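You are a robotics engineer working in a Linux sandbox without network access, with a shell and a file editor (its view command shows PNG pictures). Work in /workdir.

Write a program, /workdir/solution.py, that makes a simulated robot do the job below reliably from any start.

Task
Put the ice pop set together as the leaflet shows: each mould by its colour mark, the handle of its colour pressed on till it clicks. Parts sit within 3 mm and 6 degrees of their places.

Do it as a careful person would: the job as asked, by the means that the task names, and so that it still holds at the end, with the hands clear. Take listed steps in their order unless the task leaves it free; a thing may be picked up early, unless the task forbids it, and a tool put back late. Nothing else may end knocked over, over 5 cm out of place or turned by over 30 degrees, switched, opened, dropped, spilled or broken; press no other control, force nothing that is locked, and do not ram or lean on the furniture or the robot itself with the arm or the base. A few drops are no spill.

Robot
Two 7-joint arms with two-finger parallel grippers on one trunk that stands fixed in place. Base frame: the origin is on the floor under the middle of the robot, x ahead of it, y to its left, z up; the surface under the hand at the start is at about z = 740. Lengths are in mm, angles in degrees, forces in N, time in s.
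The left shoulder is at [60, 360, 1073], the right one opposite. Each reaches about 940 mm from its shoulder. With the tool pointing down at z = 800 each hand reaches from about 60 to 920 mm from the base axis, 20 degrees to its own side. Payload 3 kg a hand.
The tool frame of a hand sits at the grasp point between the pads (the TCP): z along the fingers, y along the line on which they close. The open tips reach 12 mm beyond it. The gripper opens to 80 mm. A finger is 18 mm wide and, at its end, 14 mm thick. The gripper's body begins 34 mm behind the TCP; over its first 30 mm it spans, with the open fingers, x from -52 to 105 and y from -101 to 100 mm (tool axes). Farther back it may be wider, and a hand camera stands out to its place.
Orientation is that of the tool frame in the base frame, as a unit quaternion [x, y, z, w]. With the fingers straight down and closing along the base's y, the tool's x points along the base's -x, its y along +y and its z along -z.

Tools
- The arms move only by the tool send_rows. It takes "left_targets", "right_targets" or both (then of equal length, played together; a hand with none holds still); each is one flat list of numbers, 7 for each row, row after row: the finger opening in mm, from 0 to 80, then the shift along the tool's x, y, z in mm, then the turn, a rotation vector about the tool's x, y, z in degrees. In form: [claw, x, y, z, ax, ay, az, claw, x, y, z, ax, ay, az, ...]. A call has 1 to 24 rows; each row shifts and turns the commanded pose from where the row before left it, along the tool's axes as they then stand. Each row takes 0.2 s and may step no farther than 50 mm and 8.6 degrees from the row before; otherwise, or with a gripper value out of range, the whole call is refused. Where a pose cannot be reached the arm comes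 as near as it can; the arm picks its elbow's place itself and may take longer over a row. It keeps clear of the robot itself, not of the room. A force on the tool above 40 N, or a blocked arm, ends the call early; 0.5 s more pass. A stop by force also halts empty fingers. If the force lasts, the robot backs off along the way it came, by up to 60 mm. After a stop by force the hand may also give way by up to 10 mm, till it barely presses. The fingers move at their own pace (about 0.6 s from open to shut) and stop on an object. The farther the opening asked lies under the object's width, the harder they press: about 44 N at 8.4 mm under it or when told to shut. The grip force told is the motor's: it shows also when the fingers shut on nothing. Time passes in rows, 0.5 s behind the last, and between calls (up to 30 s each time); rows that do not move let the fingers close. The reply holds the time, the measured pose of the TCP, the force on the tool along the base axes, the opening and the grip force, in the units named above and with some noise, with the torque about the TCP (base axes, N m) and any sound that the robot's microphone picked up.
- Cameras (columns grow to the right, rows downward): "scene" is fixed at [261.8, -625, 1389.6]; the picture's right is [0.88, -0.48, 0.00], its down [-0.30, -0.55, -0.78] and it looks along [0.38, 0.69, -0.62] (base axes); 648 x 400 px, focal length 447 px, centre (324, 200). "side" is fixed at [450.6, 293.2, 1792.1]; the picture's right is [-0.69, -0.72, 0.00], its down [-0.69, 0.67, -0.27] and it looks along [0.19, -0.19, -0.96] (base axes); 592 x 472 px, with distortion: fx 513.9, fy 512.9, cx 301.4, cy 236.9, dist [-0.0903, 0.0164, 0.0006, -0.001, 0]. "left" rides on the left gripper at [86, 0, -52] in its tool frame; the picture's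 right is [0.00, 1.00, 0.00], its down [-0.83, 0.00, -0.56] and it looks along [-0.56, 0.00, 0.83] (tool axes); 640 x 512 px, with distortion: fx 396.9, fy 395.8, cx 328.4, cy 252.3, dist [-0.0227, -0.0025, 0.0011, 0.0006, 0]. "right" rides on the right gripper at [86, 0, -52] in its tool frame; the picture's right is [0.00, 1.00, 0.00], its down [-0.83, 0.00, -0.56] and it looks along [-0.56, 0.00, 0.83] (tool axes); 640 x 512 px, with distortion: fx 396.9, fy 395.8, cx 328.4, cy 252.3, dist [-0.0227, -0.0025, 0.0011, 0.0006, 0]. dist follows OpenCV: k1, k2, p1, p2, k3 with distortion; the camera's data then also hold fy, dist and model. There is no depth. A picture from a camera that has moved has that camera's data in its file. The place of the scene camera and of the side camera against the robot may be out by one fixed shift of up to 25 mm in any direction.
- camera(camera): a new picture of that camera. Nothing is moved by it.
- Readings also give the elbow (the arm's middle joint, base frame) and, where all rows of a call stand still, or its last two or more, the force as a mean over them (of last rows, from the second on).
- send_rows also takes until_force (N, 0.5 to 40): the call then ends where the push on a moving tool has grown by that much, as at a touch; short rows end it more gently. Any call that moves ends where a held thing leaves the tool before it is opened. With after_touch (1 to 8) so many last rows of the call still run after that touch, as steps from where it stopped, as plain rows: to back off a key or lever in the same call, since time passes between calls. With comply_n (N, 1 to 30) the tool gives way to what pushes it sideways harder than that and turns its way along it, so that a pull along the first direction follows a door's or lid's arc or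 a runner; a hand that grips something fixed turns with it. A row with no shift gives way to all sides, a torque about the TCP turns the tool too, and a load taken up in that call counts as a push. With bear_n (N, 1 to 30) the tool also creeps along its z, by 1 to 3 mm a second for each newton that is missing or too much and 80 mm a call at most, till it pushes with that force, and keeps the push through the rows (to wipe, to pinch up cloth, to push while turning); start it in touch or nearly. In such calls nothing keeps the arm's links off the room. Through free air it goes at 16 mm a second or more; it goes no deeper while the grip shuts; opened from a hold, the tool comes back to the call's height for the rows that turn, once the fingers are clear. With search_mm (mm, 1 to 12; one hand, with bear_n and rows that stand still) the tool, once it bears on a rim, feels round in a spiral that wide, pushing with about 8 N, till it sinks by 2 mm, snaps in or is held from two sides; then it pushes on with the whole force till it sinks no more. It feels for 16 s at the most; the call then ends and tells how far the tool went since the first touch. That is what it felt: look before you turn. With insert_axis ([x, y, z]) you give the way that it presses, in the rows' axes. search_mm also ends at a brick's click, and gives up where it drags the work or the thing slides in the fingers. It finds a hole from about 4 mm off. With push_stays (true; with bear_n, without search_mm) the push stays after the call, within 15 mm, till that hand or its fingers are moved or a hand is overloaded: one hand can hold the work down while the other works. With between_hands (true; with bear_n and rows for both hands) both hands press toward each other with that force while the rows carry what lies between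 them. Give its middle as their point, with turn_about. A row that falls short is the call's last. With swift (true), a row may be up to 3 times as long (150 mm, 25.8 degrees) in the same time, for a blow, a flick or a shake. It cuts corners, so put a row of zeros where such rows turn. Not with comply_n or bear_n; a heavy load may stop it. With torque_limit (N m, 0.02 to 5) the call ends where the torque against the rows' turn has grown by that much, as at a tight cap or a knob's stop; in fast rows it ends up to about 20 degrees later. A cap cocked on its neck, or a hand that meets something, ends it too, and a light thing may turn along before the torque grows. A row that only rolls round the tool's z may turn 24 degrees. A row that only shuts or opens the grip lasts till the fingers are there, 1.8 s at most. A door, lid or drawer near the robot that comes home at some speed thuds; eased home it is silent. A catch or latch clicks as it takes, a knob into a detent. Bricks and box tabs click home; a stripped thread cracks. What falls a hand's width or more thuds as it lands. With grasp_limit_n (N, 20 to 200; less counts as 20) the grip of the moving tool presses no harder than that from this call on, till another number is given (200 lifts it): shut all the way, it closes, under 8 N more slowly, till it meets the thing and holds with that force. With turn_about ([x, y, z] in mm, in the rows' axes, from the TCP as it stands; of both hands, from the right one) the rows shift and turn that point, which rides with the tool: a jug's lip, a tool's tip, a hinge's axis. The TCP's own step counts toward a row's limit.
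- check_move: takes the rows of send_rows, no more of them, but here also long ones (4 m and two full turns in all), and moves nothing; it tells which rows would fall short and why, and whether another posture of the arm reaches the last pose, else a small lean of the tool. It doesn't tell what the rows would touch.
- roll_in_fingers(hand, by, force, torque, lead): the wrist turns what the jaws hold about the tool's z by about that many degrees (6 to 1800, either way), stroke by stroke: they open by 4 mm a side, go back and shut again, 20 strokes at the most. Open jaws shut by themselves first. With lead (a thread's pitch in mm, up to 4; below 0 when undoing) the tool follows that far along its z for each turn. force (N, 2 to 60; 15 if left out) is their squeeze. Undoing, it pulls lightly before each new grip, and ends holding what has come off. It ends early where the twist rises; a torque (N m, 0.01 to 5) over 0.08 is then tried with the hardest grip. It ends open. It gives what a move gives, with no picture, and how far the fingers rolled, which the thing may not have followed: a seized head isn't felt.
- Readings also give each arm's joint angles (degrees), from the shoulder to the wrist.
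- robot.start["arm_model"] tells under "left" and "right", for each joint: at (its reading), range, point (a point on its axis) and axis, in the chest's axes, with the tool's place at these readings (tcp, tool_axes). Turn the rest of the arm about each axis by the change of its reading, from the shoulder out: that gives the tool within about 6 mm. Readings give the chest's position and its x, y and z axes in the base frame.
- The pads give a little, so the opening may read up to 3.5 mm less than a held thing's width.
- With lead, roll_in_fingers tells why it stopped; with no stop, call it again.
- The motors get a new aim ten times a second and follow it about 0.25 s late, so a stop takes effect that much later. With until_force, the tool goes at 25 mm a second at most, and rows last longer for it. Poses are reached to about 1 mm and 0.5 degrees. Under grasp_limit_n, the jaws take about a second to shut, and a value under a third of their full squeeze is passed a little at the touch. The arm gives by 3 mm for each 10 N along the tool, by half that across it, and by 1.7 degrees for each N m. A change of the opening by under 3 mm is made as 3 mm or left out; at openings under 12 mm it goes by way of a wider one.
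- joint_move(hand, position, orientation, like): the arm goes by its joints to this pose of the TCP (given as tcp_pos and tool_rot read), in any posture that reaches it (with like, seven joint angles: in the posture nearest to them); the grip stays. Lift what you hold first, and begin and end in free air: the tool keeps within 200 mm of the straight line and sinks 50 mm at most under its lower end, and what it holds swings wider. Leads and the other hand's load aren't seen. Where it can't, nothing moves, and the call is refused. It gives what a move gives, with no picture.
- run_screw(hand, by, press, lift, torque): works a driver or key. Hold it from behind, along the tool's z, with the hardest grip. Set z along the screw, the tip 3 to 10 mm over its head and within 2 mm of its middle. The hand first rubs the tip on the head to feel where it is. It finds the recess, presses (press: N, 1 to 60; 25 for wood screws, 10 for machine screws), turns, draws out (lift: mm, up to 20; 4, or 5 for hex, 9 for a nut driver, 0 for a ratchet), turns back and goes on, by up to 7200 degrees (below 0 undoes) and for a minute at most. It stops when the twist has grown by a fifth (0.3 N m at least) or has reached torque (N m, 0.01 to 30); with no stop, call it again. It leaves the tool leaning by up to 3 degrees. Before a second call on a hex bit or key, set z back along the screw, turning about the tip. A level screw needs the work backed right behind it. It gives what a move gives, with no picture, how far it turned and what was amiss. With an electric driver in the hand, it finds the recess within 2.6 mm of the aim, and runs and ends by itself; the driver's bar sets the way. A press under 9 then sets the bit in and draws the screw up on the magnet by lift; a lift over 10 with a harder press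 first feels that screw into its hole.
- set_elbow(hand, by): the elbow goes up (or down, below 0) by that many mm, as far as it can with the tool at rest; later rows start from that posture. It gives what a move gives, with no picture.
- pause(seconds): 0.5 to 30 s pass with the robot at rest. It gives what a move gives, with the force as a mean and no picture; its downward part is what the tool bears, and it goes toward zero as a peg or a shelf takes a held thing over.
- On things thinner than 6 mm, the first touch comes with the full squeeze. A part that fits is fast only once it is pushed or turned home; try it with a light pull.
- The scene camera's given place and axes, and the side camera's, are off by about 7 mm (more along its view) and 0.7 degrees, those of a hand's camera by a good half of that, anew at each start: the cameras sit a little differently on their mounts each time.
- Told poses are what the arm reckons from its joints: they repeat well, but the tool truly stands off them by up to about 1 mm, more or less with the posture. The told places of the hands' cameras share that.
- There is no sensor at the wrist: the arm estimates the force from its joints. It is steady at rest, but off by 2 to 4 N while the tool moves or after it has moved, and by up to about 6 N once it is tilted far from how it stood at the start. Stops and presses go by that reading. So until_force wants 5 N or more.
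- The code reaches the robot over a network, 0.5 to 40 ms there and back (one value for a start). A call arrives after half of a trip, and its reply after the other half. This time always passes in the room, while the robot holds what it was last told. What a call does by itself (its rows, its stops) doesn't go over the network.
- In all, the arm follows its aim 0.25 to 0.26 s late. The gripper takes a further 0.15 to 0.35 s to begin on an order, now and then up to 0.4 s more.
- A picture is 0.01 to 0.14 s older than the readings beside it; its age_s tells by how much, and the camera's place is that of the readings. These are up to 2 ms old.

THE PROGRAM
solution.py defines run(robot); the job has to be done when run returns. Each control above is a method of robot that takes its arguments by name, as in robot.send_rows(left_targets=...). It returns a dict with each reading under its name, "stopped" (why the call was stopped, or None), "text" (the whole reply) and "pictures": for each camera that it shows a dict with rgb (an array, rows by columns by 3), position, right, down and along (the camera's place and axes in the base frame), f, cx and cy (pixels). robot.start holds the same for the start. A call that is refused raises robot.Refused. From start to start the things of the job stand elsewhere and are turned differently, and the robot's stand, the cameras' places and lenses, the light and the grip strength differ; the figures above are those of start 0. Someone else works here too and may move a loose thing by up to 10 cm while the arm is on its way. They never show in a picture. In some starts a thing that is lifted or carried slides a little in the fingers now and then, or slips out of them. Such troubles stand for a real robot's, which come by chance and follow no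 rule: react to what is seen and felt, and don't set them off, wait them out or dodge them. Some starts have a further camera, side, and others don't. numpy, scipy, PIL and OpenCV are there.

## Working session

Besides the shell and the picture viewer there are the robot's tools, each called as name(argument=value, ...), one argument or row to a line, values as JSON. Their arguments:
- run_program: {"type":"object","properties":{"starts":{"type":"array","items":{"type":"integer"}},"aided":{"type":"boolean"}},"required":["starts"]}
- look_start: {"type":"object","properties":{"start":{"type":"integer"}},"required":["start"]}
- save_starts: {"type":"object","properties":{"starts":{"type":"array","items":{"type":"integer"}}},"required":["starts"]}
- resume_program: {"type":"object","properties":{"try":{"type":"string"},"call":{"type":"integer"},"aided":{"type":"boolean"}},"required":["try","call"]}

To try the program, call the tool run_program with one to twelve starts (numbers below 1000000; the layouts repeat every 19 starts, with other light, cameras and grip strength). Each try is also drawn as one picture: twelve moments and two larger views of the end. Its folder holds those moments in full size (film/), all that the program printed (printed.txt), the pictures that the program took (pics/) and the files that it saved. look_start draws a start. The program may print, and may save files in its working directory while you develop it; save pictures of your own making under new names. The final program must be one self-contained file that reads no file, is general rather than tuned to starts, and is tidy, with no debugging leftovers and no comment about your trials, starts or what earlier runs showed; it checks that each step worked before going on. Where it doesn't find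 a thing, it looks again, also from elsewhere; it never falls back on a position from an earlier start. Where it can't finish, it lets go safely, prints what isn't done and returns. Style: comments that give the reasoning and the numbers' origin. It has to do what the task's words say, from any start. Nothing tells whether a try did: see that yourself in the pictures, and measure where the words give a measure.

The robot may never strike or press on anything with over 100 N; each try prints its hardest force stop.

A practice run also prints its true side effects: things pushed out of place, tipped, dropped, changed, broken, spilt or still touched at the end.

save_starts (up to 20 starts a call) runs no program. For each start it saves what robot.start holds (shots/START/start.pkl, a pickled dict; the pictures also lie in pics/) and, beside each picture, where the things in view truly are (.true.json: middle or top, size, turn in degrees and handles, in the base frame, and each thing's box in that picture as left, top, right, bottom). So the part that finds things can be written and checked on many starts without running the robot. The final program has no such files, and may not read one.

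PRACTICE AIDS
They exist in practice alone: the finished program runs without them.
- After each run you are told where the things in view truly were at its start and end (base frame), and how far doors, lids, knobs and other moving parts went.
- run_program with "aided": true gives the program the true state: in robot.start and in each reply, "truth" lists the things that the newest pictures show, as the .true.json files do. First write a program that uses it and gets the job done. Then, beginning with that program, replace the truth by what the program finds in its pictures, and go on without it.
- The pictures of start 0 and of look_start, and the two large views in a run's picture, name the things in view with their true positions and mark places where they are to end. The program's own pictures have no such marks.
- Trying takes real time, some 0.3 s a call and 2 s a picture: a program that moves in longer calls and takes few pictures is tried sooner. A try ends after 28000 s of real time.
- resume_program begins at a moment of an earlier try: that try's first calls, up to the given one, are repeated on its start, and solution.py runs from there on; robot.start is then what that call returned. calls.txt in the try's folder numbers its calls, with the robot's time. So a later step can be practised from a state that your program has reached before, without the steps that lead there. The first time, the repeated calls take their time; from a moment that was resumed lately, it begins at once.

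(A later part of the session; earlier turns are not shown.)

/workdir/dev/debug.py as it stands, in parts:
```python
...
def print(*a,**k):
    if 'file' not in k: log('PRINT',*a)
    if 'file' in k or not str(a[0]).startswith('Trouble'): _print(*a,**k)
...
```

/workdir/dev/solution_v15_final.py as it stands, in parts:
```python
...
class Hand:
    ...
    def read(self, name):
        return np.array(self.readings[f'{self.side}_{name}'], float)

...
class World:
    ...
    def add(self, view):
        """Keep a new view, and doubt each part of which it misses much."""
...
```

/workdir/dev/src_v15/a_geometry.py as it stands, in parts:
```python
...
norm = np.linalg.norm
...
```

run_program(
  starts=[167,168,169,170,171,172,173,174,175,176,177,178],
)

```text
start 167: the program ran to its end; ended at 776 s after 452 calls; force stops 0; side effects: none; picture: runs/023_start167/film.png
truly, at the start (base frame, mm): ice pop stand middle [678.0, 65.0, 775.0], turned -171.0 degrees; red ice pop mould middle [600.0, 343.0, 758.0], turned -80.0 degrees; orange ice pop mould middle [699.0, 441.0, 758.0], turned -80.0 degrees; yellow ice pop mould middle [613.0, 264.0, 758.0], turned -80.0 degrees; green ice pop mould middle [726.0, 283.0, 758.0], turned -80.0 degrees; blue ice pop mould middle [586.0, 422.0, 758.0], turned -80.0 degrees; purple ice pop mould middle [712.0, 362.0, 758.0], turned -80.0 degrees; red ice pop handle middle [765.0, -321.0, 803.0], turned -80.0 degrees; orange ice pop handle middle [696.0, -333.0, 803.0], turned -80.0 degrees; yellow ice pop handle middle [738.0, -163.0, 803.0], turned -80.0 degrees; green ice pop handle middle [639.0, -257.0, 764.0], turned 127.0 degrees; blue ice pop handle middle [752.0, -242.0, 803.0], turned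 -80.0 degrees; purple ice pop handle middle [654.0, -128.0, 801.0], turned 56.0 degrees; handle drainer middle [717.0, -248.0, 773.0], turned -80.0 degrees; mould tray middle [656.0, 353.0, 747.0], turned -80.0 degrees
truly, at the end (base frame, mm): ice pop stand middle [678.0, 66.0, 775.0], turned -171.0 degrees; red ice pop mould middle [754.0, 49.0, 793.0], turned 9.0 degrees; orange ice pop mould middle [683.0, 37.0, 793.0], turned 9.0 degrees; yellow ice pop mould middle [612.0, 25.0, 793.0], turned -170.0 degrees; green ice pop mould middle [744.0, 107.0, 793.0], turned 9.0 degrees; blue ice pop mould middle [673.0, 95.0, 793.0], turned 10.0 degrees; purple ice pop mould middle [602.0, 82.0, 793.0], turned 10.0 degrees; red ice pop handle middle [754.0, 49.0, 829.0], turned 10.0 degrees; orange ice pop handle middle [683.0, 37.0, 829.0], turned 10.0 degrees; yellow ice pop handle middle [612.0, 25.0, 829.0], turned -170.0 degrees; green ice pop handle middle [744.0, 107.0, 829.0], turned -170.0 degrees; blue ice pop handle middle [673.0, 95.0, 829.0], turned 10.0 degrees; purple ice pop handle middle [602.0, 82.0, 829.0], turned 9.0 degrees; mould tray middle [656.0, 353.0, 747.0], turned -80.0 degrees; handle drainer middle [717.0, -248.0, 773.0], turned -80.0 degrees
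All moulds are in and all handles clicked on.

start 168: the program ran to its end; ended at 906 s after 539 calls; force stops 0; side effects: none; picture: runs/023_start168/film.png
truly, at the start (base frame, mm): ice pop stand middle [647.0, -58.0, 775.0], turned 19.0 degrees; red ice pop mould middle [568.0, 333.0, 758.0], turned -89.0 degrees; orange ice pop mould middle [680.0, 416.0, 758.0], turned -89.0 degrees; yellow ice pop mould middle [570.0, 253.0, 758.0], turned -89.0 degrees; green ice pop mould middle [684.0, 256.0, 758.0], turned -89.0 degrees; blue ice pop mould middle [566.0, 413.0, 758.0], turned -89.0 degrees; purple ice pop mould middle [682.0, 336.0, 758.0], turned -89.0 degrees; red ice pop handle middle [727.0, -378.0, 803.0], turned -83.0 degrees; orange ice pop handle middle [597.0, -409.0, 762.0], turned -177.0 degrees; yellow ice pop handle middle [708.0, -219.0, 803.0], turned -83.0 degrees; green ice pop handle middle [648.0, -307.0, 803.0], turned -83.0 degrees; blue ice pop handle middle [717.0, -299.0, 803.0], turned -83.0 degrees; purple ice pop handle middle [574.0, -202.0, 759.0], turned -65.0 degrees; handle drainer middle [683.0, -303.0, 773.0], turned -83.0 degrees; mould tray middle [625.0, 335.0, 747.0], turned -89.0 degrees; pop leaflet middle [916.0, -45.0, 873.0], turned -87.0 degrees
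truly, at the end (base frame, mm): ice pop stand middle [648.0, -58.0, 775.0], turned 19.0 degrees; red ice pop mould middle [570.0, -54.0, 793.0], turned 19.0 degrees; orange ice pop mould middle [639.0, -31.0, 793.0], turned 19.0 degrees; yellow ice pop mould middle [707.0, -7.0, 793.0], turned 19.0 degrees; green ice pop mould middle [590.0, -109.0, 793.0], turned -161.0 degrees; blue ice pop mould middle [657.0, -85.0, 793.0], turned 18.0 degrees; purple ice pop mould middle [726.0, -62.0, 793.0], turned 19.0 degrees; red ice pop handle middle [570.0, -54.0, 829.0], turned -161.0 degrees; orange ice pop handle middle [639.0, -31.0, 829.0], turned 19.0 degrees; yellow ice pop handle middle [707.0, -7.0, 829.0], turned 19.0 degrees; green ice pop handle middle [590.0, -109.0, 829.0], turned 19.0 degrees; blue ice pop handle middle [657.0, -85.0, 829.0], turned 19.0 degrees; purple ice pop handle middle [726.0, -62.0, 829.0], turned 19.0 degrees; mould tray middle [625.0, 335.0, 747.0], turned -89.0 degrees; handle drainer middle [684.0, -305.0, 773.0], turned -82.0 degrees
Trouble: the orange handle slipped out of the left hand.
Trouble: the purple handle slipped out of the right hand.
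All moulds are in and all handles clicked on.

start 169: the program ran to its end; ended at 933 s after 571 calls; force stops 0; side effects: none; picture: runs/023_start169/film.png
truly, at the start (base frame, mm): ice pop stand middle [641.0, 100.0, 775.0], turned -172.0 degrees; red ice pop mould middle [589.0, 394.0, 758.0], turned -98.0 degrees; orange ice pop mould middle [714.0, 457.0, 758.0], turned -98.0 degrees; yellow ice pop mould middle [578.0, 315.0, 758.0], turned -98.0 degrees; green ice pop mould middle [691.0, 298.0, 758.0], turned -98.0 degrees; blue ice pop mould middle [601.0, 473.0, 758.0], turned -98.0 degrees; purple ice pop mould middle [702.0, 377.0, 758.0], turned -98.0 degrees; red ice pop handle middle [818.0, -324.0, 759.0], turned 79.0 degrees; orange ice pop handle middle [662.0, -338.0, 759.0], turned -105.0 degrees; yellow ice pop handle middle [750.0, -109.0, 803.0], turned -81.0 degrees; green ice pop handle middle [643.0, -252.0, 762.0], turned -141.0 degrees; blue ice pop handle middle [762.0, -188.0, 803.0], turned -81.0 degrees; purple ice pop handle middle [653.0, -55.0, 759.0], turned -59.0 degrees; handle drainer middle [728.0, -193.0, 773.0], turned -81.0 degrees; mould tray middle [645.0, 386.0, 747.0], turned -98.0 degrees
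truly, at the end (base frame, mm): ice pop stand middle [641.0, 100.0, 775.0], turned -172.0 degrees; red ice pop mould middle [716.0, 82.0, 793.0], turned 9.0 degrees; orange ice pop mould middle [645.0, 72.0, 793.0], turned 8.0 degrees; yellow ice pop mould middle [574.0, 62.0, 793.0], turned -172.0 degrees; green ice pop mould middle [708.0, 139.0, 793.0], turned 8.0 degrees; blue ice pop mould middle [637.0, 130.0, 793.0], turned 8.0 degrees; purple ice pop mould middle [566.0, 120.0, 793.0], turned 8.0 degrees; red ice pop handle middle [716.0, 82.0, 829.0], turned -172.0 degrees; orange ice pop handle middle [645.0, 72.0, 829.0], turned -172.0 degrees; yellow ice pop handle middle [574.0, 62.0, 829.0], turned -172.0 degrees; green ice pop handle middle [708.0, 139.0, 829.0], turned -173.0 degrees; blue ice pop handle middle [637.0, 130.0, 829.0], turned 8.0 degrees; purple ice pop handle middle [566.0, 120.0, 829.0], turned 8.0 degrees; mould tray middle [645.0, 386.0, 747.0], turned -98.0 degrees
All moulds are in and all handles clicked on.

start 170: the program ran to its end; ended at 816 s after 476 calls; force stops 0; side effects: none; picture: runs/023_start170/film.png
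truly, at the start (base frame, mm): ice pop stand middle [666.0, 94.0, 775.0], turned -132.0 degrees; red ice pop mould middle [585.0, 393.0, 758.0], turned -74.0 degrees; orange ice pop mould middle [673.0, 501.0, 758.0], turned -74.0 degrees; yellow ice pop mould middle [607.0, 316.0, 758.0], turned -74.0 degrees; green ice pop mould middle [717.0, 348.0, 758.0], turned -74.0 degrees; blue ice pop mould middle [563.0, 470.0, 758.0], turned -74.0 degrees; purple ice pop mould middle [695.0, 424.0, 758.0], turned -74.0 degrees; red ice pop handle middle [735.0, -278.0, 803.0], turned -75.0 degrees; orange ice pop handle middle [624.0, -326.0, 763.0], turned 173.0 degrees; yellow ice pop handle middle [695.0, -123.0, 803.0], turned -75.0 degrees; green ice pop handle middle [647.0, -218.0, 803.0], turned -75.0 degrees; blue ice pop handle middle [715.0, -200.0, 803.0], turned -75.0 degrees; purple ice pop handle middle [590.0, -167.0, 759.0], turned -75.0 degrees; mould tray middle [640.0, 409.0, 747.0], turned -74.0 degrees; handle drainer middle [681.0, -209.0, 773.0], turned -75.0 degrees
truly, at the end (base frame, mm): ice pop stand middle [666.0, 94.0, 775.0], turned -131.0 degrees; red ice pop mould middle [735.0, 129.0, 793.0], turned 48.0 degrees; orange ice pop mould middle [688.0, 74.0, 793.0], turned 49.0 degrees; yellow ice pop mould middle [639.0, 20.0, 793.0], turned -131.0 degrees; green ice pop mould middle [691.0, 167.0, 793.0], turned 48.0 degrees; blue ice pop mould middle [644.0, 113.0, 793.0], turned 48.0 degrees; purple ice pop mould middle [596.0, 59.0, 793.0], turned 49.0 degrees; red ice pop handle middle [735.0, 129.0, 829.0], turned -131.0 degrees; orange ice pop handle middle [688.0, 74.0, 829.0], turned 48.0 degrees; yellow ice pop handle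 middle [639.0, 20.0, 829.0], turned -132.0 degrees; green ice pop handle middle [691.0, 167.0, 829.0], turned -132.0 degrees; blue ice pop handle middle [644.0, 113.0, 829.0], turned 49.0 degrees; purple ice pop handle middle [596.0, 59.0, 829.0], turned 48.0 degrees; mould tray middle [640.0, 409.0, 747.0], turned -74.0 degrees; handle drainer middle [681.0, -209.0, 773.0], turned -75.0 degrees
All moulds are in and all handles clicked on.

start 171: the program ran to its end; ended at 921 s after 542 calls; force stops 0; side effects: none; picture: runs/023_start171/film.png
truly, at the start (base frame, mm): ice pop stand middle [696.0, 73.0, 775.0], turned 73.0 degrees; red ice pop mould middle [623.0, 376.0, 758.0], turned -79.0 degrees; orange ice pop mould middle [720.0, 476.0, 758.0], turned -79.0 degrees; yellow ice pop mould middle [637.0, 298.0, 758.0], turned -79.0 degrees; green ice pop mould middle [749.0, 318.0, 758.0], turned -79.0 degrees; blue ice pop mould middle [608.0, 455.0, 758.0], turned -79.0 degrees; purple ice pop mould middle [735.0, 397.0, 758.0], turned -79.0 degrees; red ice pop handle middle [713.0, -292.0, 803.0], turned -90.0 degrees; orange ice pop handle middle [598.0, -345.0, 759.0], turned -107.0 degrees; yellow ice pop handle middle [713.0, -132.0, 803.0], turned -90.0 degrees; green ice pop handle middle [643.0, -212.0, 803.0], turned -90.0 degrees; blue ice pop handle middle [713.0, -212.0, 803.0], turned -90.0 degrees; purple ice pop handle middle [609.0, -125.0, 763.0], turned -159.0 degrees; handle drainer middle [678.0, -212.0, 773.0], turned -90.0 degrees; mould tray middle [679.0, 387.0, 747.0], turned -79.0 degrees; pop leaflet middle [961.0, 17.0, 873.0], turned -94.0 degrees
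truly, at the end (base frame, mm): ice pop stand middle [696.0, 73.0, 775.0], turned 73.0 degrees; red ice pop mould middle [648.0, 13.0, 793.0], turned 73.0 degrees; orange ice pop mould middle [669.0, 82.0, 793.0], turned 73.0 degrees; yellow ice pop mould middle [690.0, 151.0, 793.0], turned -107.0 degrees; green ice pop mould middle [703.0, -4.0, 793.0], turned 73.0 degrees; blue ice pop mould middle [724.0, 65.0, 793.0], turned 74.0 degrees; purple ice pop mould middle [744.0, 134.0, 793.0], turned 73.0 degrees; red ice pop handle middle [648.0, 13.0, 829.0], turned -107.0 degrees; orange ice pop handle middle [669.0, 82.0, 829.0], turned 73.0 degrees; yellow ice pop handle middle [690.0, 151.0, 829.0], turned -107.0 degrees; green ice pop handle middle [703.0, -4.0, 829.0], turned -107.0 degrees; blue ice pop handle middle [724.0, 65.0, 829.0], turned -107.0 degrees; purple ice pop handle middle [744.0, 134.0, 829.0], turned 73.0 degrees; mould tray middle [679.0, 387.0, 747.0], turned -79.0 degrees; handle drainer middle [678.0, -212.0, 773.0], turned -90.0 degrees
All moulds are in and all handles clicked on.

start 172: the program ran to its end; ended at 840 s after 498 calls; force stops 0; side effects: none; picture: runs/023_start172/film.png
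truly, at the start (base frame, mm): ice pop stand middle [666.0, 49.0, 775.0], turned -179.0 degrees; red ice pop mould middle [605.0, 358.0, 758.0], turned -99.0 degrees; orange ice pop mould middle [730.0, 419.0, 758.0], turned -99.0 degrees; yellow ice pop mould middle [592.0, 279.0, 758.0], turned -99.0 degrees; green ice pop mould middle [705.0, 261.0, 758.0], turned -99.0 degrees; blue ice pop mould middle [617.0, 437.0, 758.0], turned -99.0 degrees; purple ice pop mould middle [717.0, 340.0, 758.0], turned -99.0 degrees; red ice pop handle middle [727.0, -285.0, 803.0], turned -85.0 degrees; orange ice pop handle middle [608.0, -336.0, 762.0], turned -129.0 degrees; yellow ice pop handle middle [713.0, -126.0, 803.0], turned -85.0 degrees; green ice pop handle middle [650.0, -212.0, 803.0], turned -85.0 degrees; blue ice pop handle middle [720.0, -205.0, 803.0], turned -85.0 degrees; purple ice pop handle middle [590.0, -101.0, 759.0], turned -139.0 degrees; handle drainer middle [685.0, -208.0, 773.0], turned -85.0 degrees; mould tray middle [661.0, 349.0, 747.0], turned -99.0 degrees
truly, at the end (base frame, mm): ice pop stand middle [666.0, 49.0, 775.0], turned -179.0 degrees; red ice pop mould middle [739.0, 20.0, 793.0], turned 1.0 degrees; orange ice pop mould middle [666.0, 20.0, 793.0], turned 1.0 degrees; yellow ice pop mould middle [595.0, 18.0, 793.0], turned 1.0 degrees; green ice pop mould middle [739.0, 79.0, 793.0], turned 1.0 degrees; blue ice pop mould middle [666.0, 78.0, 793.0], turned 2.0 degrees; purple ice pop mould middle [594.0, 76.0, 793.0], turned 1.0 degrees; red ice pop handle middle [739.0, 20.0, 829.0], turned -180.0 degrees; orange ice pop handle middle [666.0, 20.0, 829.0], turned 1.0 degrees; yellow ice pop handle middle [595.0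, 18.0, 829.0], turned -179.0 degrees; green ice pop handle middle [739.0, 79.0, 829.0], turned -179.0 degrees; blue ice pop handle middle [666.0, 78.0, 829.0], turned 1.0 degrees; purple ice pop handle middle [594.0, 76.0, 829.0], turned 1.0 degrees; mould tray middle [661.0, 349.0, 747.0], turned -99.0 degrees; handle drainer middle [685.0, -208.0, 773.0], turned -85.0 degrees
All moulds are in and all handles clicked on.

start 173: the program ran to its end; ended at 830 s after 485 calls; force stops 0; side effects: none; picture: runs/023_start173/film.png
truly, at the start (base frame, mm): ice pop stand middle [639.0, 99.0, 775.0], turned -177.0 degrees; red ice pop mould middle [638.0, 368.0, 758.0], turned -70.0 degrees; orange ice pop mould middle [719.0, 482.0, 758.0], turned -70.0 degrees; yellow ice pop mould middle [665.0, 293.0, 758.0], turned -70.0 degrees; green ice pop mould middle [772.0, 331.0, 758.0], turned -70.0 degrees; blue ice pop mould middle [611.0, 444.0, 758.0], turned -70.0 degrees; purple ice pop mould middle [745.0, 406.0, 758.0], turned -70.0 degrees; red ice pop handle middle [704.0, -314.0, 803.0], turned -99.0 degrees; orange ice pop handle middle [635.0, -303.0, 803.0], turned -99.0 degrees; yellow ice pop handle middle [730.0, -156.0, 803.0], turned -99.0 degrees; green ice pop handle middle [578.0, -260.0, 759.0], turned -38.0 degrees; blue ice pop handle middle [717.0, -235.0, 803.0], turned -99.0 degrees; purple ice pop handle middle [614.0, -149.0, 763.0], turned -151.0 degrees; handle drainer middle [682.0, -230.0, 773.0], turned -99.0 degrees; mould tray middle [691.0, 387.0, 747.0], turned -70.0 degrees
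truly, at the end (base frame, mm): ice pop stand middle [639.0, 99.0, 775.0], turned -177.0 degrees; red ice pop mould middle [712.0, 75.0, 793.0], turned 3.0 degrees; orange ice pop mould middle [641.0, 71.0, 793.0], turned 4.0 degrees; yellow ice pop mould middle [568.0, 66.0, 793.0], turned -177.0 degrees; green ice pop mould middle [709.0, 133.0, 793.0], turned 3.0 degrees; blue ice pop mould middle [637.0, 129.0, 793.0], turned 3.0 degrees; purple ice pop mould middle [565.0, 124.0, 793.0], turned 3.0 degrees; red ice pop handle middle [712.0, 75.0, 829.0], turned -177.0 degrees; orange ice pop handle middle [641.0, 71.0, 829.0], turned -177.0 degrees; yellow ice pop handle middle [568.0, 66.0, 829.0], turned -177.0 degrees; green ice pop handle middle [709.0, 133.0, 829.0], turned 3.0 degrees; blue ice pop handle middle [637.0, 129.0, 829.0], turned -177.0 degrees; purple ice pop handle middle [565.0, 124.0, 829.0], turned -176.0 degrees; mould tray middle [691.0, 387.0, 747.0], turned -70.0 degrees; handle drainer middle [682.0, -229.0, 773.0], turned -99.0 degrees
All moulds are in and all handles clicked on.

start 174: the program ran to its end; ended at 863 s after 498 calls; force stops 0; side effects: none; picture: runs/023_start174/film.png
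truly, at the start (base frame, mm): ice pop stand middle [664.0, 93.0, 775.0], turned 166.0 degrees; red ice pop mould middle [571.0, 420.0, 758.0], turned -82.0 degrees; orange ice pop mould middle [673.0, 515.0, 758.0], turned -82.0 degrees; yellow ice pop mould middle [582.0, 341.0, 758.0], turned -82.0 degrees; green ice pop mould middle [695.0, 357.0, 758.0], turned -82.0 degrees; blue ice pop mould middle [560.0, 500.0, 758.0], turned -82.0 degrees; purple ice pop mould middle [684.0, 436.0, 758.0], turned -82.0 degrees; red ice pop handle middle [735.0, -360.0, 759.0], turned 111.0 degrees; orange ice pop handle middle [648.0, -294.0, 803.0], turned -87.0 degrees; yellow ice pop handle middle [711.0, -131.0, 803.0], turned -87.0 degrees; green ice pop handle middle [581.0, -245.0, 759.0], turned -56.0 degrees; blue ice pop handle middle [714.0, -211.0, 803.0], turned -87.0 degrees; purple ice pop handle middle [583.0, -97.0, 762.0], turned 124.0 degrees; mould tray middle [628.0, 428.0, 747.0], turned -82.0 degrees; handle drainer middle [679.0, -212.0, 773.0], turned -87.0 degrees
truly, at the end (base frame, mm): ice pop stand middle [664.0, 93.0, 775.0], turned 166.0 degrees; red ice pop mould middle [726.0, 47.0, 793.0], turned -15.0 degrees; orange ice pop mould middle [658.0, 64.0, 793.0], turned -14.0 degrees; yellow ice pop mould middle [588.0, 82.0, 793.0], turned 166.0 degrees; green ice pop mould middle [740.0, 103.0, 793.0], turned -14.0 degrees; blue ice pop mould middle [672.0, 120.0, 793.0], turned -14.0 degrees; purple ice pop mould middle [602.0, 138.0, 793.0], turned -14.0 degrees; red ice pop handle middle [726.0, 47.0, 829.0], turned 166.0 degrees; orange ice pop handle middle [658.0, 64.0, 829.0], turned -14.0 degrees; yellow ice pop handle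 middle [588.0, 82.0, 829.0], turned -14.0 degrees; green ice pop handle middle [740.0, 103.0, 829.0], turned 166.0 degrees; blue ice pop handle middle [672.0, 120.0, 829.0], turned -14.0 degrees; purple ice pop handle middle [602.0, 138.0, 829.0], turned -15.0 degrees; mould tray middle [628.0, 428.0, 747.0], turned -82.0 degrees; handle drainer middle [680.0, -212.0, 773.0], turned -88.0 degrees
All moulds are in and all handles clicked on.

start 175: the program ran to its end; ended at 971 s after 581 calls; force stops 0; side effects: none; picture: runs/023_start175/film.png
truly, at the start (base frame, mm): ice pop stand middle [701.0, 111.0, 775.0], turned 66.0 degrees; red ice pop mould middle [661.0, 418.0, 758.0], turned -101.0 degrees; orange ice pop mould middle [788.0, 475.0, 758.0], turned -101.0 degrees; yellow ice pop mould middle [646.0, 340.0, 758.0], turned -101.0 degrees; green ice pop mould middle [758.0, 318.0, 758.0], turned -101.0 degrees; blue ice pop mould middle [676.0, 497.0, 758.0], turned -101.0 degrees; purple ice pop mould middle [773.0, 397.0, 758.0], turned -101.0 degrees; red ice pop handle middle [736.0, -328.0, 759.0], turned 93.0 degrees; orange ice pop handle middle [673.0, -255.0, 764.0], turned 165.0 degrees; yellow ice pop handle middle [811.0, -109.0, 803.0], turned -101.0 degrees; green ice pop handle middle [728.0, -175.0, 803.0], turned -101.0 degrees; blue ice pop handle middle [796.0, -188.0, 803.0], turned -101.0 degrees; purple ice pop handle middle [667.0, -152.0, 762.0], turned -3.0 degrees; mould tray middle [716.0, 408.0, 747.0], turned -101.0 degrees; handle drainer middle [762.0, -181.0, 773.0], turned -101.0 degrees
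truly, at the end (base frame, mm): ice pop stand middle [701.0, 111.0, 775.0], turned 66.0 degrees; red ice pop mould middle [645.0, 57.0, 793.0], turned -115.0 degrees; orange ice pop mould middle [675.0, 122.0, 793.0], turned -114.0 degrees; yellow ice pop mould middle [704.0, 187.0, 793.0], turned 66.0 degrees; green ice pop mould middle [697.0, 33.0, 793.0], turned -115.0 degrees; blue ice pop mould middle [728.0, 98.0, 793.0], turned 65.0 degrees; purple ice pop mould middle [757.0, 164.0, 793.0], turned 66.0 degrees; red ice pop handle middle [645.0, 57.0, 829.0], turned -115.0 degrees; orange ice pop handle middle [675.0, 122.0, 829.0], turned 66.0 degrees; yellow ice pop handle middle [704.0, 187.0, 829.0], turned -114.0 degrees; green ice pop handle middle [697.0, 33.0, 829.0], turned -115.0 degrees; blue ice pop handle middle [728.0, 98.0, 829.0], turned -114.0 degrees; purple ice pop handle middle [757.0, 164.0, 829.0], turned -114.0 degrees; mould tray middle [716.0, 408.0, 747.0], turned -101.0 degrees
Trouble: the red handle slipped out of the right hand.
All moulds are in and all handles clicked on.

start 176: the program ran to its end; ended at 887 s after 528 calls; force stops 0; side effects: none; picture: runs/023_start176/film.png
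truly, at the start (base frame, mm): ice pop stand middle [709.0, 100.0, 775.0], turned -151.0 degrees; red ice pop mould middle [629.0, 369.0, 758.0], turned -93.0 degrees; orange ice pop mould middle [748.0, 442.0, 758.0], turned -93.0 degrees; yellow ice pop mould middle [625.0, 289.0, 758.0], turned -93.0 degrees; green ice pop mould middle [738.0, 282.0, 758.0], turned -93.0 degrees; blue ice pop mould middle [634.0, 449.0, 758.0], turned -93.0 degrees; purple ice pop mould middle [743.0, 362.0, 758.0], turned -93.0 degrees; red ice pop handle middle [723.0, -360.0, 762.0], turned -113.0 degrees; orange ice pop handle middle [648.0, -269.0, 759.0], turned -125.0 degrees; yellow ice pop handle middle [787.0, -139.0, 803.0], turned -96.0 degrees; green ice pop handle middle [709.0, -211.0, 803.0], turned -96.0 degrees; blue ice pop handle middle [778.0, -219.0, 803.0], turned -96.0 degrees; purple ice pop handle middle [668.0, -136.0, 759.0], turned -112.0 degrees; handle drainer middle [744.0, -215.0, 773.0], turned -96.0 degrees; mould tray middle [686.0, 366.0, 747.0], turned -93.0 degrees
truly, at the end (base frame, mm): ice pop stand middle [710.0, 100.0, 775.0], turned -151.0 degrees; red ice pop mould middle [787.0, 111.0, 793.0], turned 29.0 degrees; orange ice pop mould middle [724.0, 74.0, 793.0], turned 29.0 degrees; yellow ice pop mould middle [660.0, 40.0, 793.0], turned 29.0 degrees; green ice pop mould middle [758.0, 160.0, 793.0], turned 29.0 degrees; blue ice pop mould middle [695.0, 126.0, 793.0], turned 29.0 degrees; purple ice pop mould middle [633.0, 91.0, 793.0], turned 29.0 degrees; red ice pop handle middle [787.0, 111.0, 829.0], turned -151.0 degrees; orange ice pop handle middle [724.0, 74.0, 829.0], turned 29.0 degrees; yellow ice pop handle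 middle [660.0, 40.0, 829.0], turned -151.0 degrees; green ice pop handle middle [758.0, 160.0, 829.0], turned 29.0 degrees; blue ice pop handle middle [695.0, 126.0, 829.0], turned -151.0 degrees; purple ice pop handle middle [633.0, 91.0, 829.0], turned -151.0 degrees; mould tray middle [686.0, 366.0, 747.0], turned -93.0 degrees
All moulds are in and all handles clicked on.

start 177: the program ran to its end; ended at 869 s after 505 calls; force stops 0; side effects: none; picture: runs/023_start177/film.png
truly, at the start (base frame, mm): ice pop stand middle [691.0, 131.0, 775.0], turned 24.0 degrees; red ice pop mould middle [637.0, 406.0, 758.0], turned -96.0 degrees; orange ice pop mould middle [759.0, 473.0, 758.0], turned -96.0 degrees; yellow ice pop mould middle [629.0, 326.0, 758.0], turned -96.0 degrees; green ice pop mould middle [742.0, 314.0, 758.0], turned -96.0 degrees; blue ice pop mould middle [646.0, 486.0, 758.0], turned -96.0 degrees; purple ice pop mould middle [751.0, 394.0, 758.0], turned -96.0 degrees; red ice pop handle middle [811.0, -385.0, 769.0], turned -74.0 degrees; orange ice pop handle middle [633.0, -259.0, 761.0], turned 45.0 degrees; yellow ice pop handle middle [768.0, -138.0, 803.0], turned -91.0 degrees; green ice pop handle middle [696.0, -216.0, 803.0], turned -91.0 degrees; blue ice pop handle middle [766.0, -218.0, 803.0], turned -91.0 degrees; purple ice pop handle middle [651.0, -85.0, 759.0], turned -81.0 degrees; handle drainer middle [731.0, -217.0, 773.0], turned -91.0 degrees; mould tray middle [694.0, 400.0, 747.0], turned -96.0 degrees
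truly, at the end (base frame, mm): ice pop stand middle [692.0, 131.0, 775.0], turned 24.0 degrees; red ice pop mould middle [614.0, 127.0, 793.0], turned 25.0 degrees; orange ice pop mould middle [680.0, 158.0, 793.0], turned 25.0 degrees; yellow ice pop mould middle [745.0, 187.0, 793.0], turned 25.0 degrees; green ice pop mould middle [639.0, 75.0, 793.0], turned 25.0 degrees; blue ice pop mould middle [704.0, 104.0, 793.0], turned 24.0 degrees; purple ice pop mould middle [769.0, 134.0, 793.0], turned 24.0 degrees; red ice pop handle middle [614.0, 127.0, 829.0], turned -156.0 degrees; orange ice pop handle middle [680.0, 158.0, 829.0], turned -156.0 degrees; yellow ice pop handle middle [745.0, 187.0, 829.0], turned -155.0 degrees; green ice pop handle middle [639.0, 75.0, 829.0], turned -155.0 degrees; blue ice pop handle middle [704.0, 104.0, 829.0], turned -156.0 degrees; purple ice pop handle middle [769.0, 134.0, 829.0], turned 24.0 degrees; mould tray middle [694.0, 400.0, 747.0], turned -96.0 degrees; handle drainer middle [731.0, -217.0, 773.0], turned -91.0 degrees
All moulds are in and all handles clicked on.

start 178: the program ran to its end; ended at 884 s after 531 calls; force stops 0; side effects: none; picture: runs/023_start178/film.png
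truly, at the start (base frame, mm): ice pop stand middle [636.0, 66.0, 775.0], turned 141.0 degrees; red ice pop mould middle [579.0, 354.0, 758.0], turned -82.0 degrees; orange ice pop mould middle [681.0, 449.0, 758.0], turned -82.0 degrees; yellow ice pop mould middle [591.0, 274.0, 758.0], turned -82.0 degrees; green ice pop mould middle [704.0, 290.0, 758.0], turned -82.0 degrees; blue ice pop mould middle [568.0, 433.0, 758.0], turned -82.0 degrees; purple ice pop mould middle [692.0, 370.0, 758.0], turned -82.0 degrees; red ice pop handle middle [732.0, -403.0, 762.0], turned -64.0 degrees; orange ice pop handle middle [615.0, -403.0, 762.0], turned -85.0 degrees; yellow ice pop handle middle [698.0, -136.0, 802.0], turned 67.0 degrees; green ice pop handle middle [581.0, -264.0, 762.0], turned -172.0 degrees; blue ice pop handle middle [713.0, -262.0, 803.0], turned -90.0 degrees; purple ice pop handle middle [643.0, -182.0, 803.0], turned -90.0 degrees; mould tray middle [636.0, 362.0, 747.0], turned -82.0 degrees; handle drainer middle [678.0, -262.0, 773.0], turned -90.0 degrees
truly, at the end (base frame, mm): ice pop stand middle [637.0, 66.0, 775.0], turned 141.0 degrees; red ice pop mould middle [673.0, -1.0, 793.0], turned -38.0 degrees; orange ice pop mould middle [618.0, 44.0, 793.0], turned 141.0 degrees; yellow ice pop mould middle [562.0, 89.0, 793.0], turned -39.0 degrees; green ice pop mould middle [710.0, 43.0, 793.0], turned 141.0 degrees; blue ice pop mould middle [654.0, 88.0, 793.0], turned -39.0 degrees; purple ice pop mould middle [599.0, 134.0, 793.0], turned -39.0 degrees; red ice pop handle middle [673.0, -1.0, 829.0], turned 141.0 degrees; orange ice pop handle middle [618.0, 44.0, 829.0], turned -39.0 degrees; yellow ice pop handle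 middle [562.0, 89.0, 829.0], turned 141.0 degrees; green ice pop handle middle [710.0, 43.0, 829.0], turned 141.0 degrees; blue ice pop handle middle [654.0, 88.0, 829.0], turned -39.0 degrees; purple ice pop handle middle [599.0, 134.0, 829.0], turned -39.0 degrees; mould tray middle [636.0, 362.0, 747.0], turned -82.0 degrees; handle drainer middle [678.0, -261.0, 773.0], turned -90.0 degrees
All moulds are in and all handles clicked on.
```

```bash
cd /workdir; ls runs/023_start168 runs/023_start168/film; cat > /tmp/chk.py <<'E'
import numpy as np
# stand x,y,yaw ; moulds red,orange,yellow,green,blue,purple (x,y,yaw); handle yaws (handle xy equal mould xy in all replies)
D={167:((678,66,-171),[(754,49,9),(683,37,9),(612,25,-170),(744,107,9),(673,95,10),(602,82,10)],[10,10,-170,-170,10,9]),
168:((648,-58,19),[(570,-54,19),(639,-31,19),(707,-7,19),(590,-109,-161),(657,-85,18),(726,-62,19)],[-161,19,19,19,19,19]),
169:((641,100,-172),[(716,82,9),(645,72,8),(574,62,-172),(708,139,8),(637,130,8),(566,120,8)],[-172,-172,-172,-173,8,8]),
170:((666,94,-131),[(735,129,48),(688,74,49),(639,20,-131),(691,167,48),(644,113,48),(596,59,49)],[-131,48,-132,-132,49,48]),
171:((696,73,73),[(648,13,73),(669,82,73),(690,151,-107),(703,-4,73),(724,65,74),(744,134,73)],[-107,73,-107,-107,-107,73]),
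172:((666,49,-179),[(739,20,1),(666,20,1),(595,18,1),(739,79,1),(666,78,2),(594,76,1)],[-180,1,-179,-179,1,1]),
173:((639,99,-177),[(712,75,3),(641,71,4),(568,66,-177),(709,133,3),(637,129,3),(565,124,3)],[-177,-177,-177,3,-177,-176]),
174:((664,93,166),[(726,47,-15),(658,64,-14),(588,82,166),(740,103,-14),(672,120,-14),(602,138,-14)],[166,-14,-14,166,-14,-15]),
175:((701,111,66),[(645,57,-115),(675,122,-114),(704,187,66),(697,33,-115),(728,98,65),(757,164,66)],[-115,66,-114,-115,-114,-114]),
176:((710,100,-151),[(787,111,29),(724,74,29),(660,40,29),(758,160,29),(695,126,29),(633,91,29)],[-151,29,-151,29,-151,-151]),
177:((692,131,24),[(614,127,25),(680,158,25),(745,187,25),(639,75,25),(704,104,24),(769,134,24)],[-156,-156,-155,-155,-156,24]),
178:((637,66,141),[(673,-1,-38),(618,44,141),(562,89,-39),(710,43,141),(654,88,-39),(599,134,-39)],[141,-39,141,141,-39,-39])}
H=np.array([[x,y] for y in (29,-29) for x in (-72,0,72)])
for s,(st,m,h) in D.items():
    a=np.radians(st[2]);R=np.array([[np.cos(a),-np.sin(a)],[np.sin(a),np.cos(a)]]);m=np.array(m)
    d=np.linalg.norm(H@R.T+st[:2]-m[:,:2],axis=1);y=np.abs((np.r_[m[:,2],h]-st[2]+90)%180-90)
    print(s,'max mm %.1f'%d.max(),'max deg',y.max())
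E
python /tmp/chk.py; grep -n -i 'thud\|left the tool' runs/023_start*/calls.txt | head
```

```text
runs/023_start168:
calls.txt
film
film.png
pics
printed.txt
solution.py

runs/023_start168/film:
00_0s.png
01_23s.png
02_73s.png
03_124s.png
04_159s.png
05_221s.png
06_279s.png
07_400s.png
08_494s.png
09_616s.png
10_845s.png
11_906s.png
167 max mm 1.4 max deg 1
168 max mm 0.7 max deg 1
169 max mm 1.3 max deg 1
170 max mm 1.8 max deg 1
171 max mm 1.0 max deg 1
172 max mm 1.5 max deg 1
173 max mm 1.3 max deg 1
174 max mm 1.5 max deg 1
175 max mm 1.6 max deg 1
176 max mm 1.5 max deg 0
177 max mm 1.3 max deg 1
178 max mm 1.9 max deg 1
```

View /workdir/runs/023_start168/film.png

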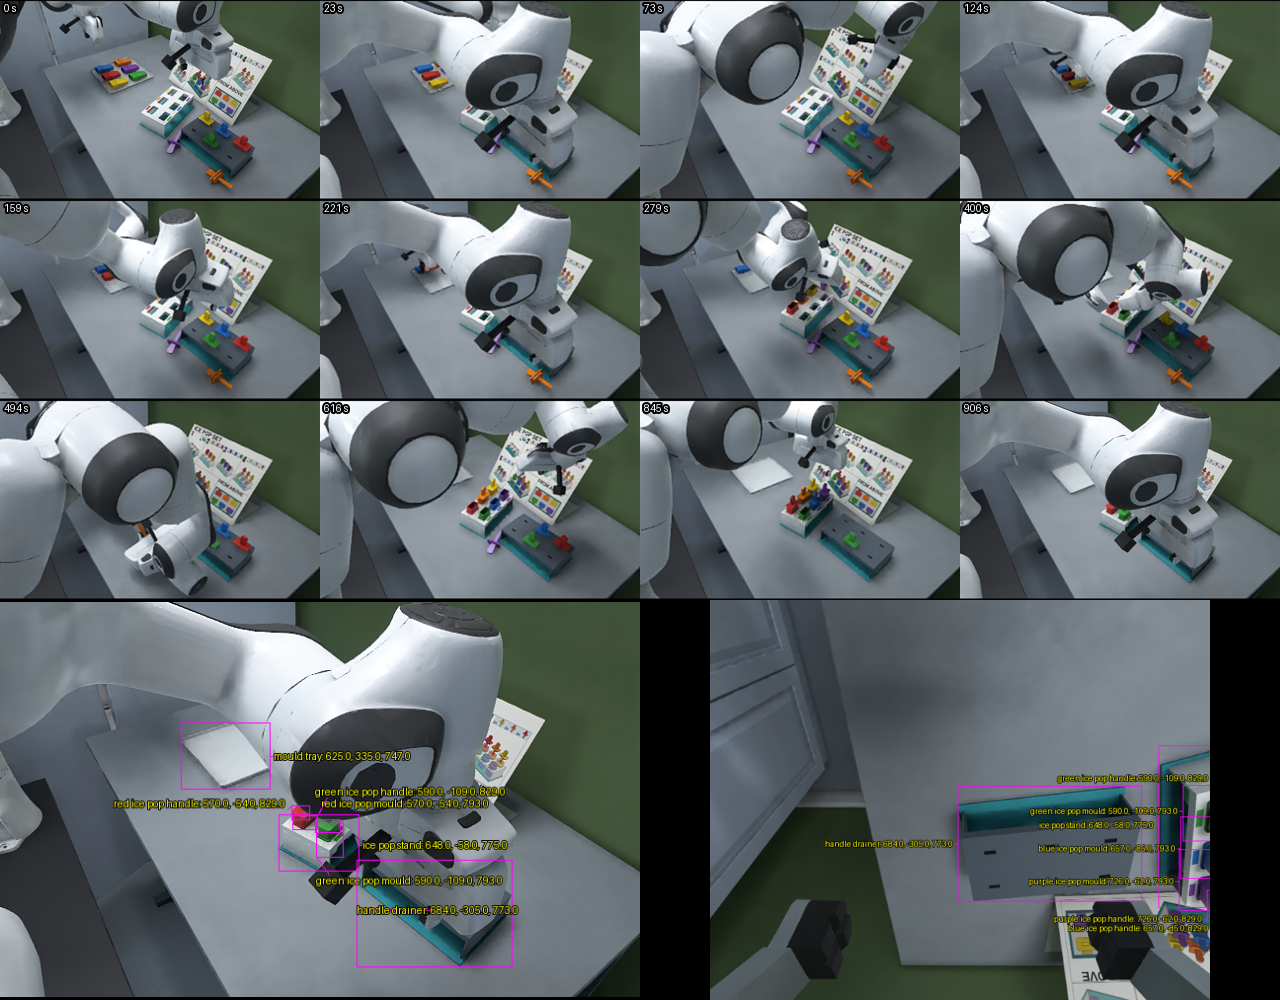

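View /workdir/runs/023_start175/film.png

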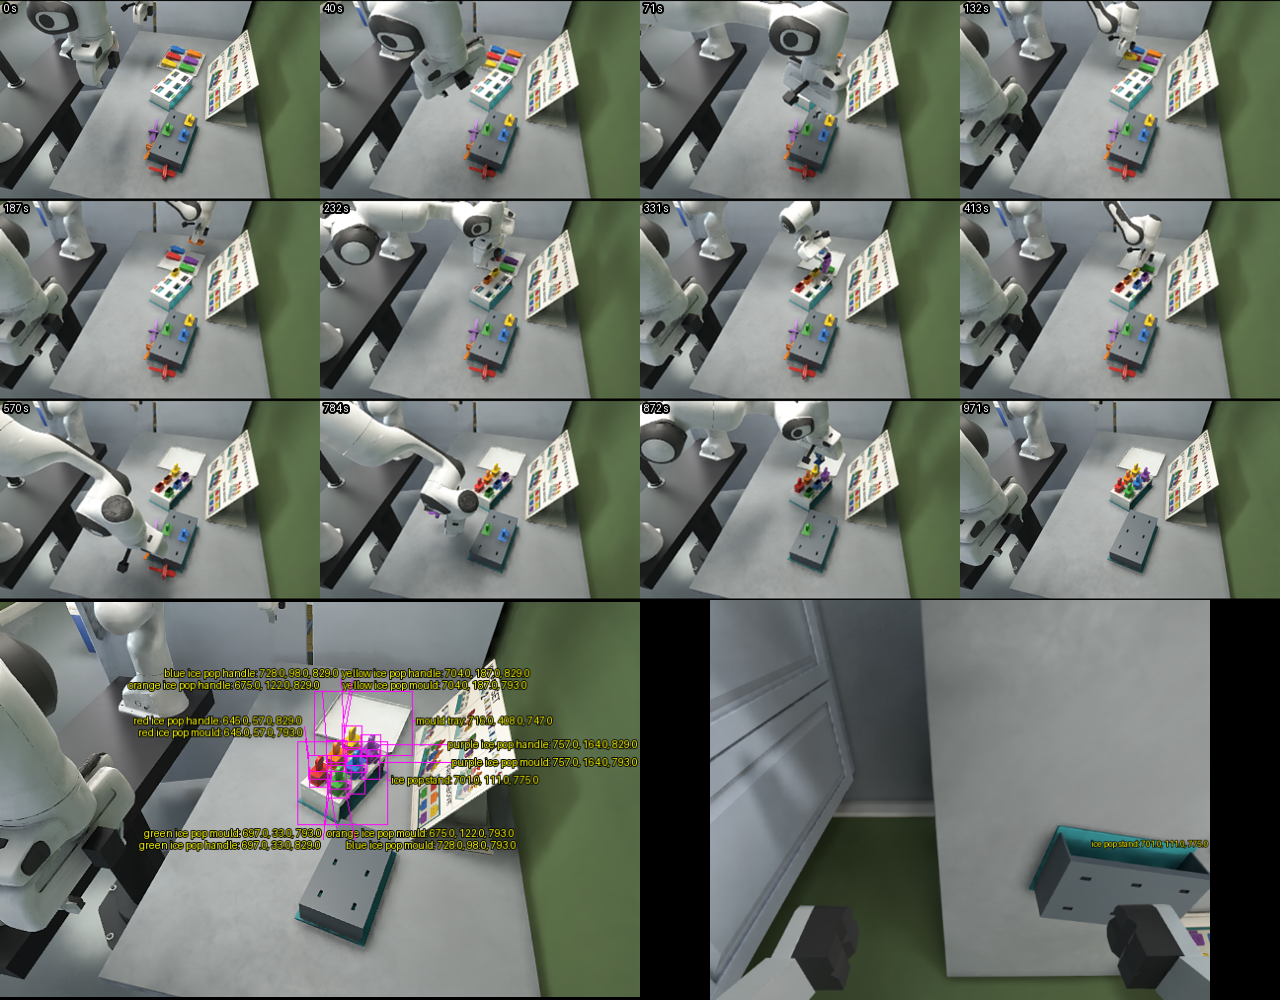

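```bash
cd /workdir && cmp solution.py dev/solution_v15_final.py && cmp solution.py runs/023_start168/solution.py && echo same; head -c 600 runs/023_start175/calls.txt; python - <<'E'
import ast,re
src=open('/workdir/solution.py').read();t=ast.parse(src)
names=set()
for n in ast.walk(t):
    if isinstance(n,(ast.FunctionDef,ast.ClassDef)): names.add(n.name)
for n in t.body:
    if isinstance(n,ast.Assign):
        for x in ast.walk(n.targets[0]):
            if isinstance(x,ast.Name): names.add(x.id)
    if isinstance(n,(ast.Import,ast.ImportFrom)):
        for a in n.names: names.add(a.asname or a.name)
print('\nunused:',[n for n in names if len(re.findall(r'\b'+n+r'\b',src))<2])
print('file io:',re.findall(r'\bopen\(|pickle|np\.load|imread|imwrite|truth',src))
E
```

```text
same
1 1.8 s joint_move
2 2.5 s send_rows
3 4.1 s joint_move
4 5.7 s joint_move
5 6.4 s send_rows
6 6.5 s camera
7 10.4 s joint_move
8 12.0 s joint_move
9 12.7 s send_rows
10 12.7 s camera
11 14.8 s joint_move
12 16.7 s joint_move
13 18.6 s joint_move
14 19.3 s send_rows
15 19.3 s camera
16 29.5 s joint_move
17 30.9 s send_rows
18 30.9 s camera
19 32.7 s joint_move
20 34.1 s joint_move
21 34.8 s send_rows
22 34.9 s camera
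23 37.5 s joint_move
24 38.2 s send_rows
25 40.3 s joint_move
26 42.2 s joint_move
27 42.9 s send_rows
28 42.9 s camera
29 47.5 s joint_move
30 49.0 s joint_move
31 50.5 s joint_m
unused: ['__str__', 'run']
file io: []
```

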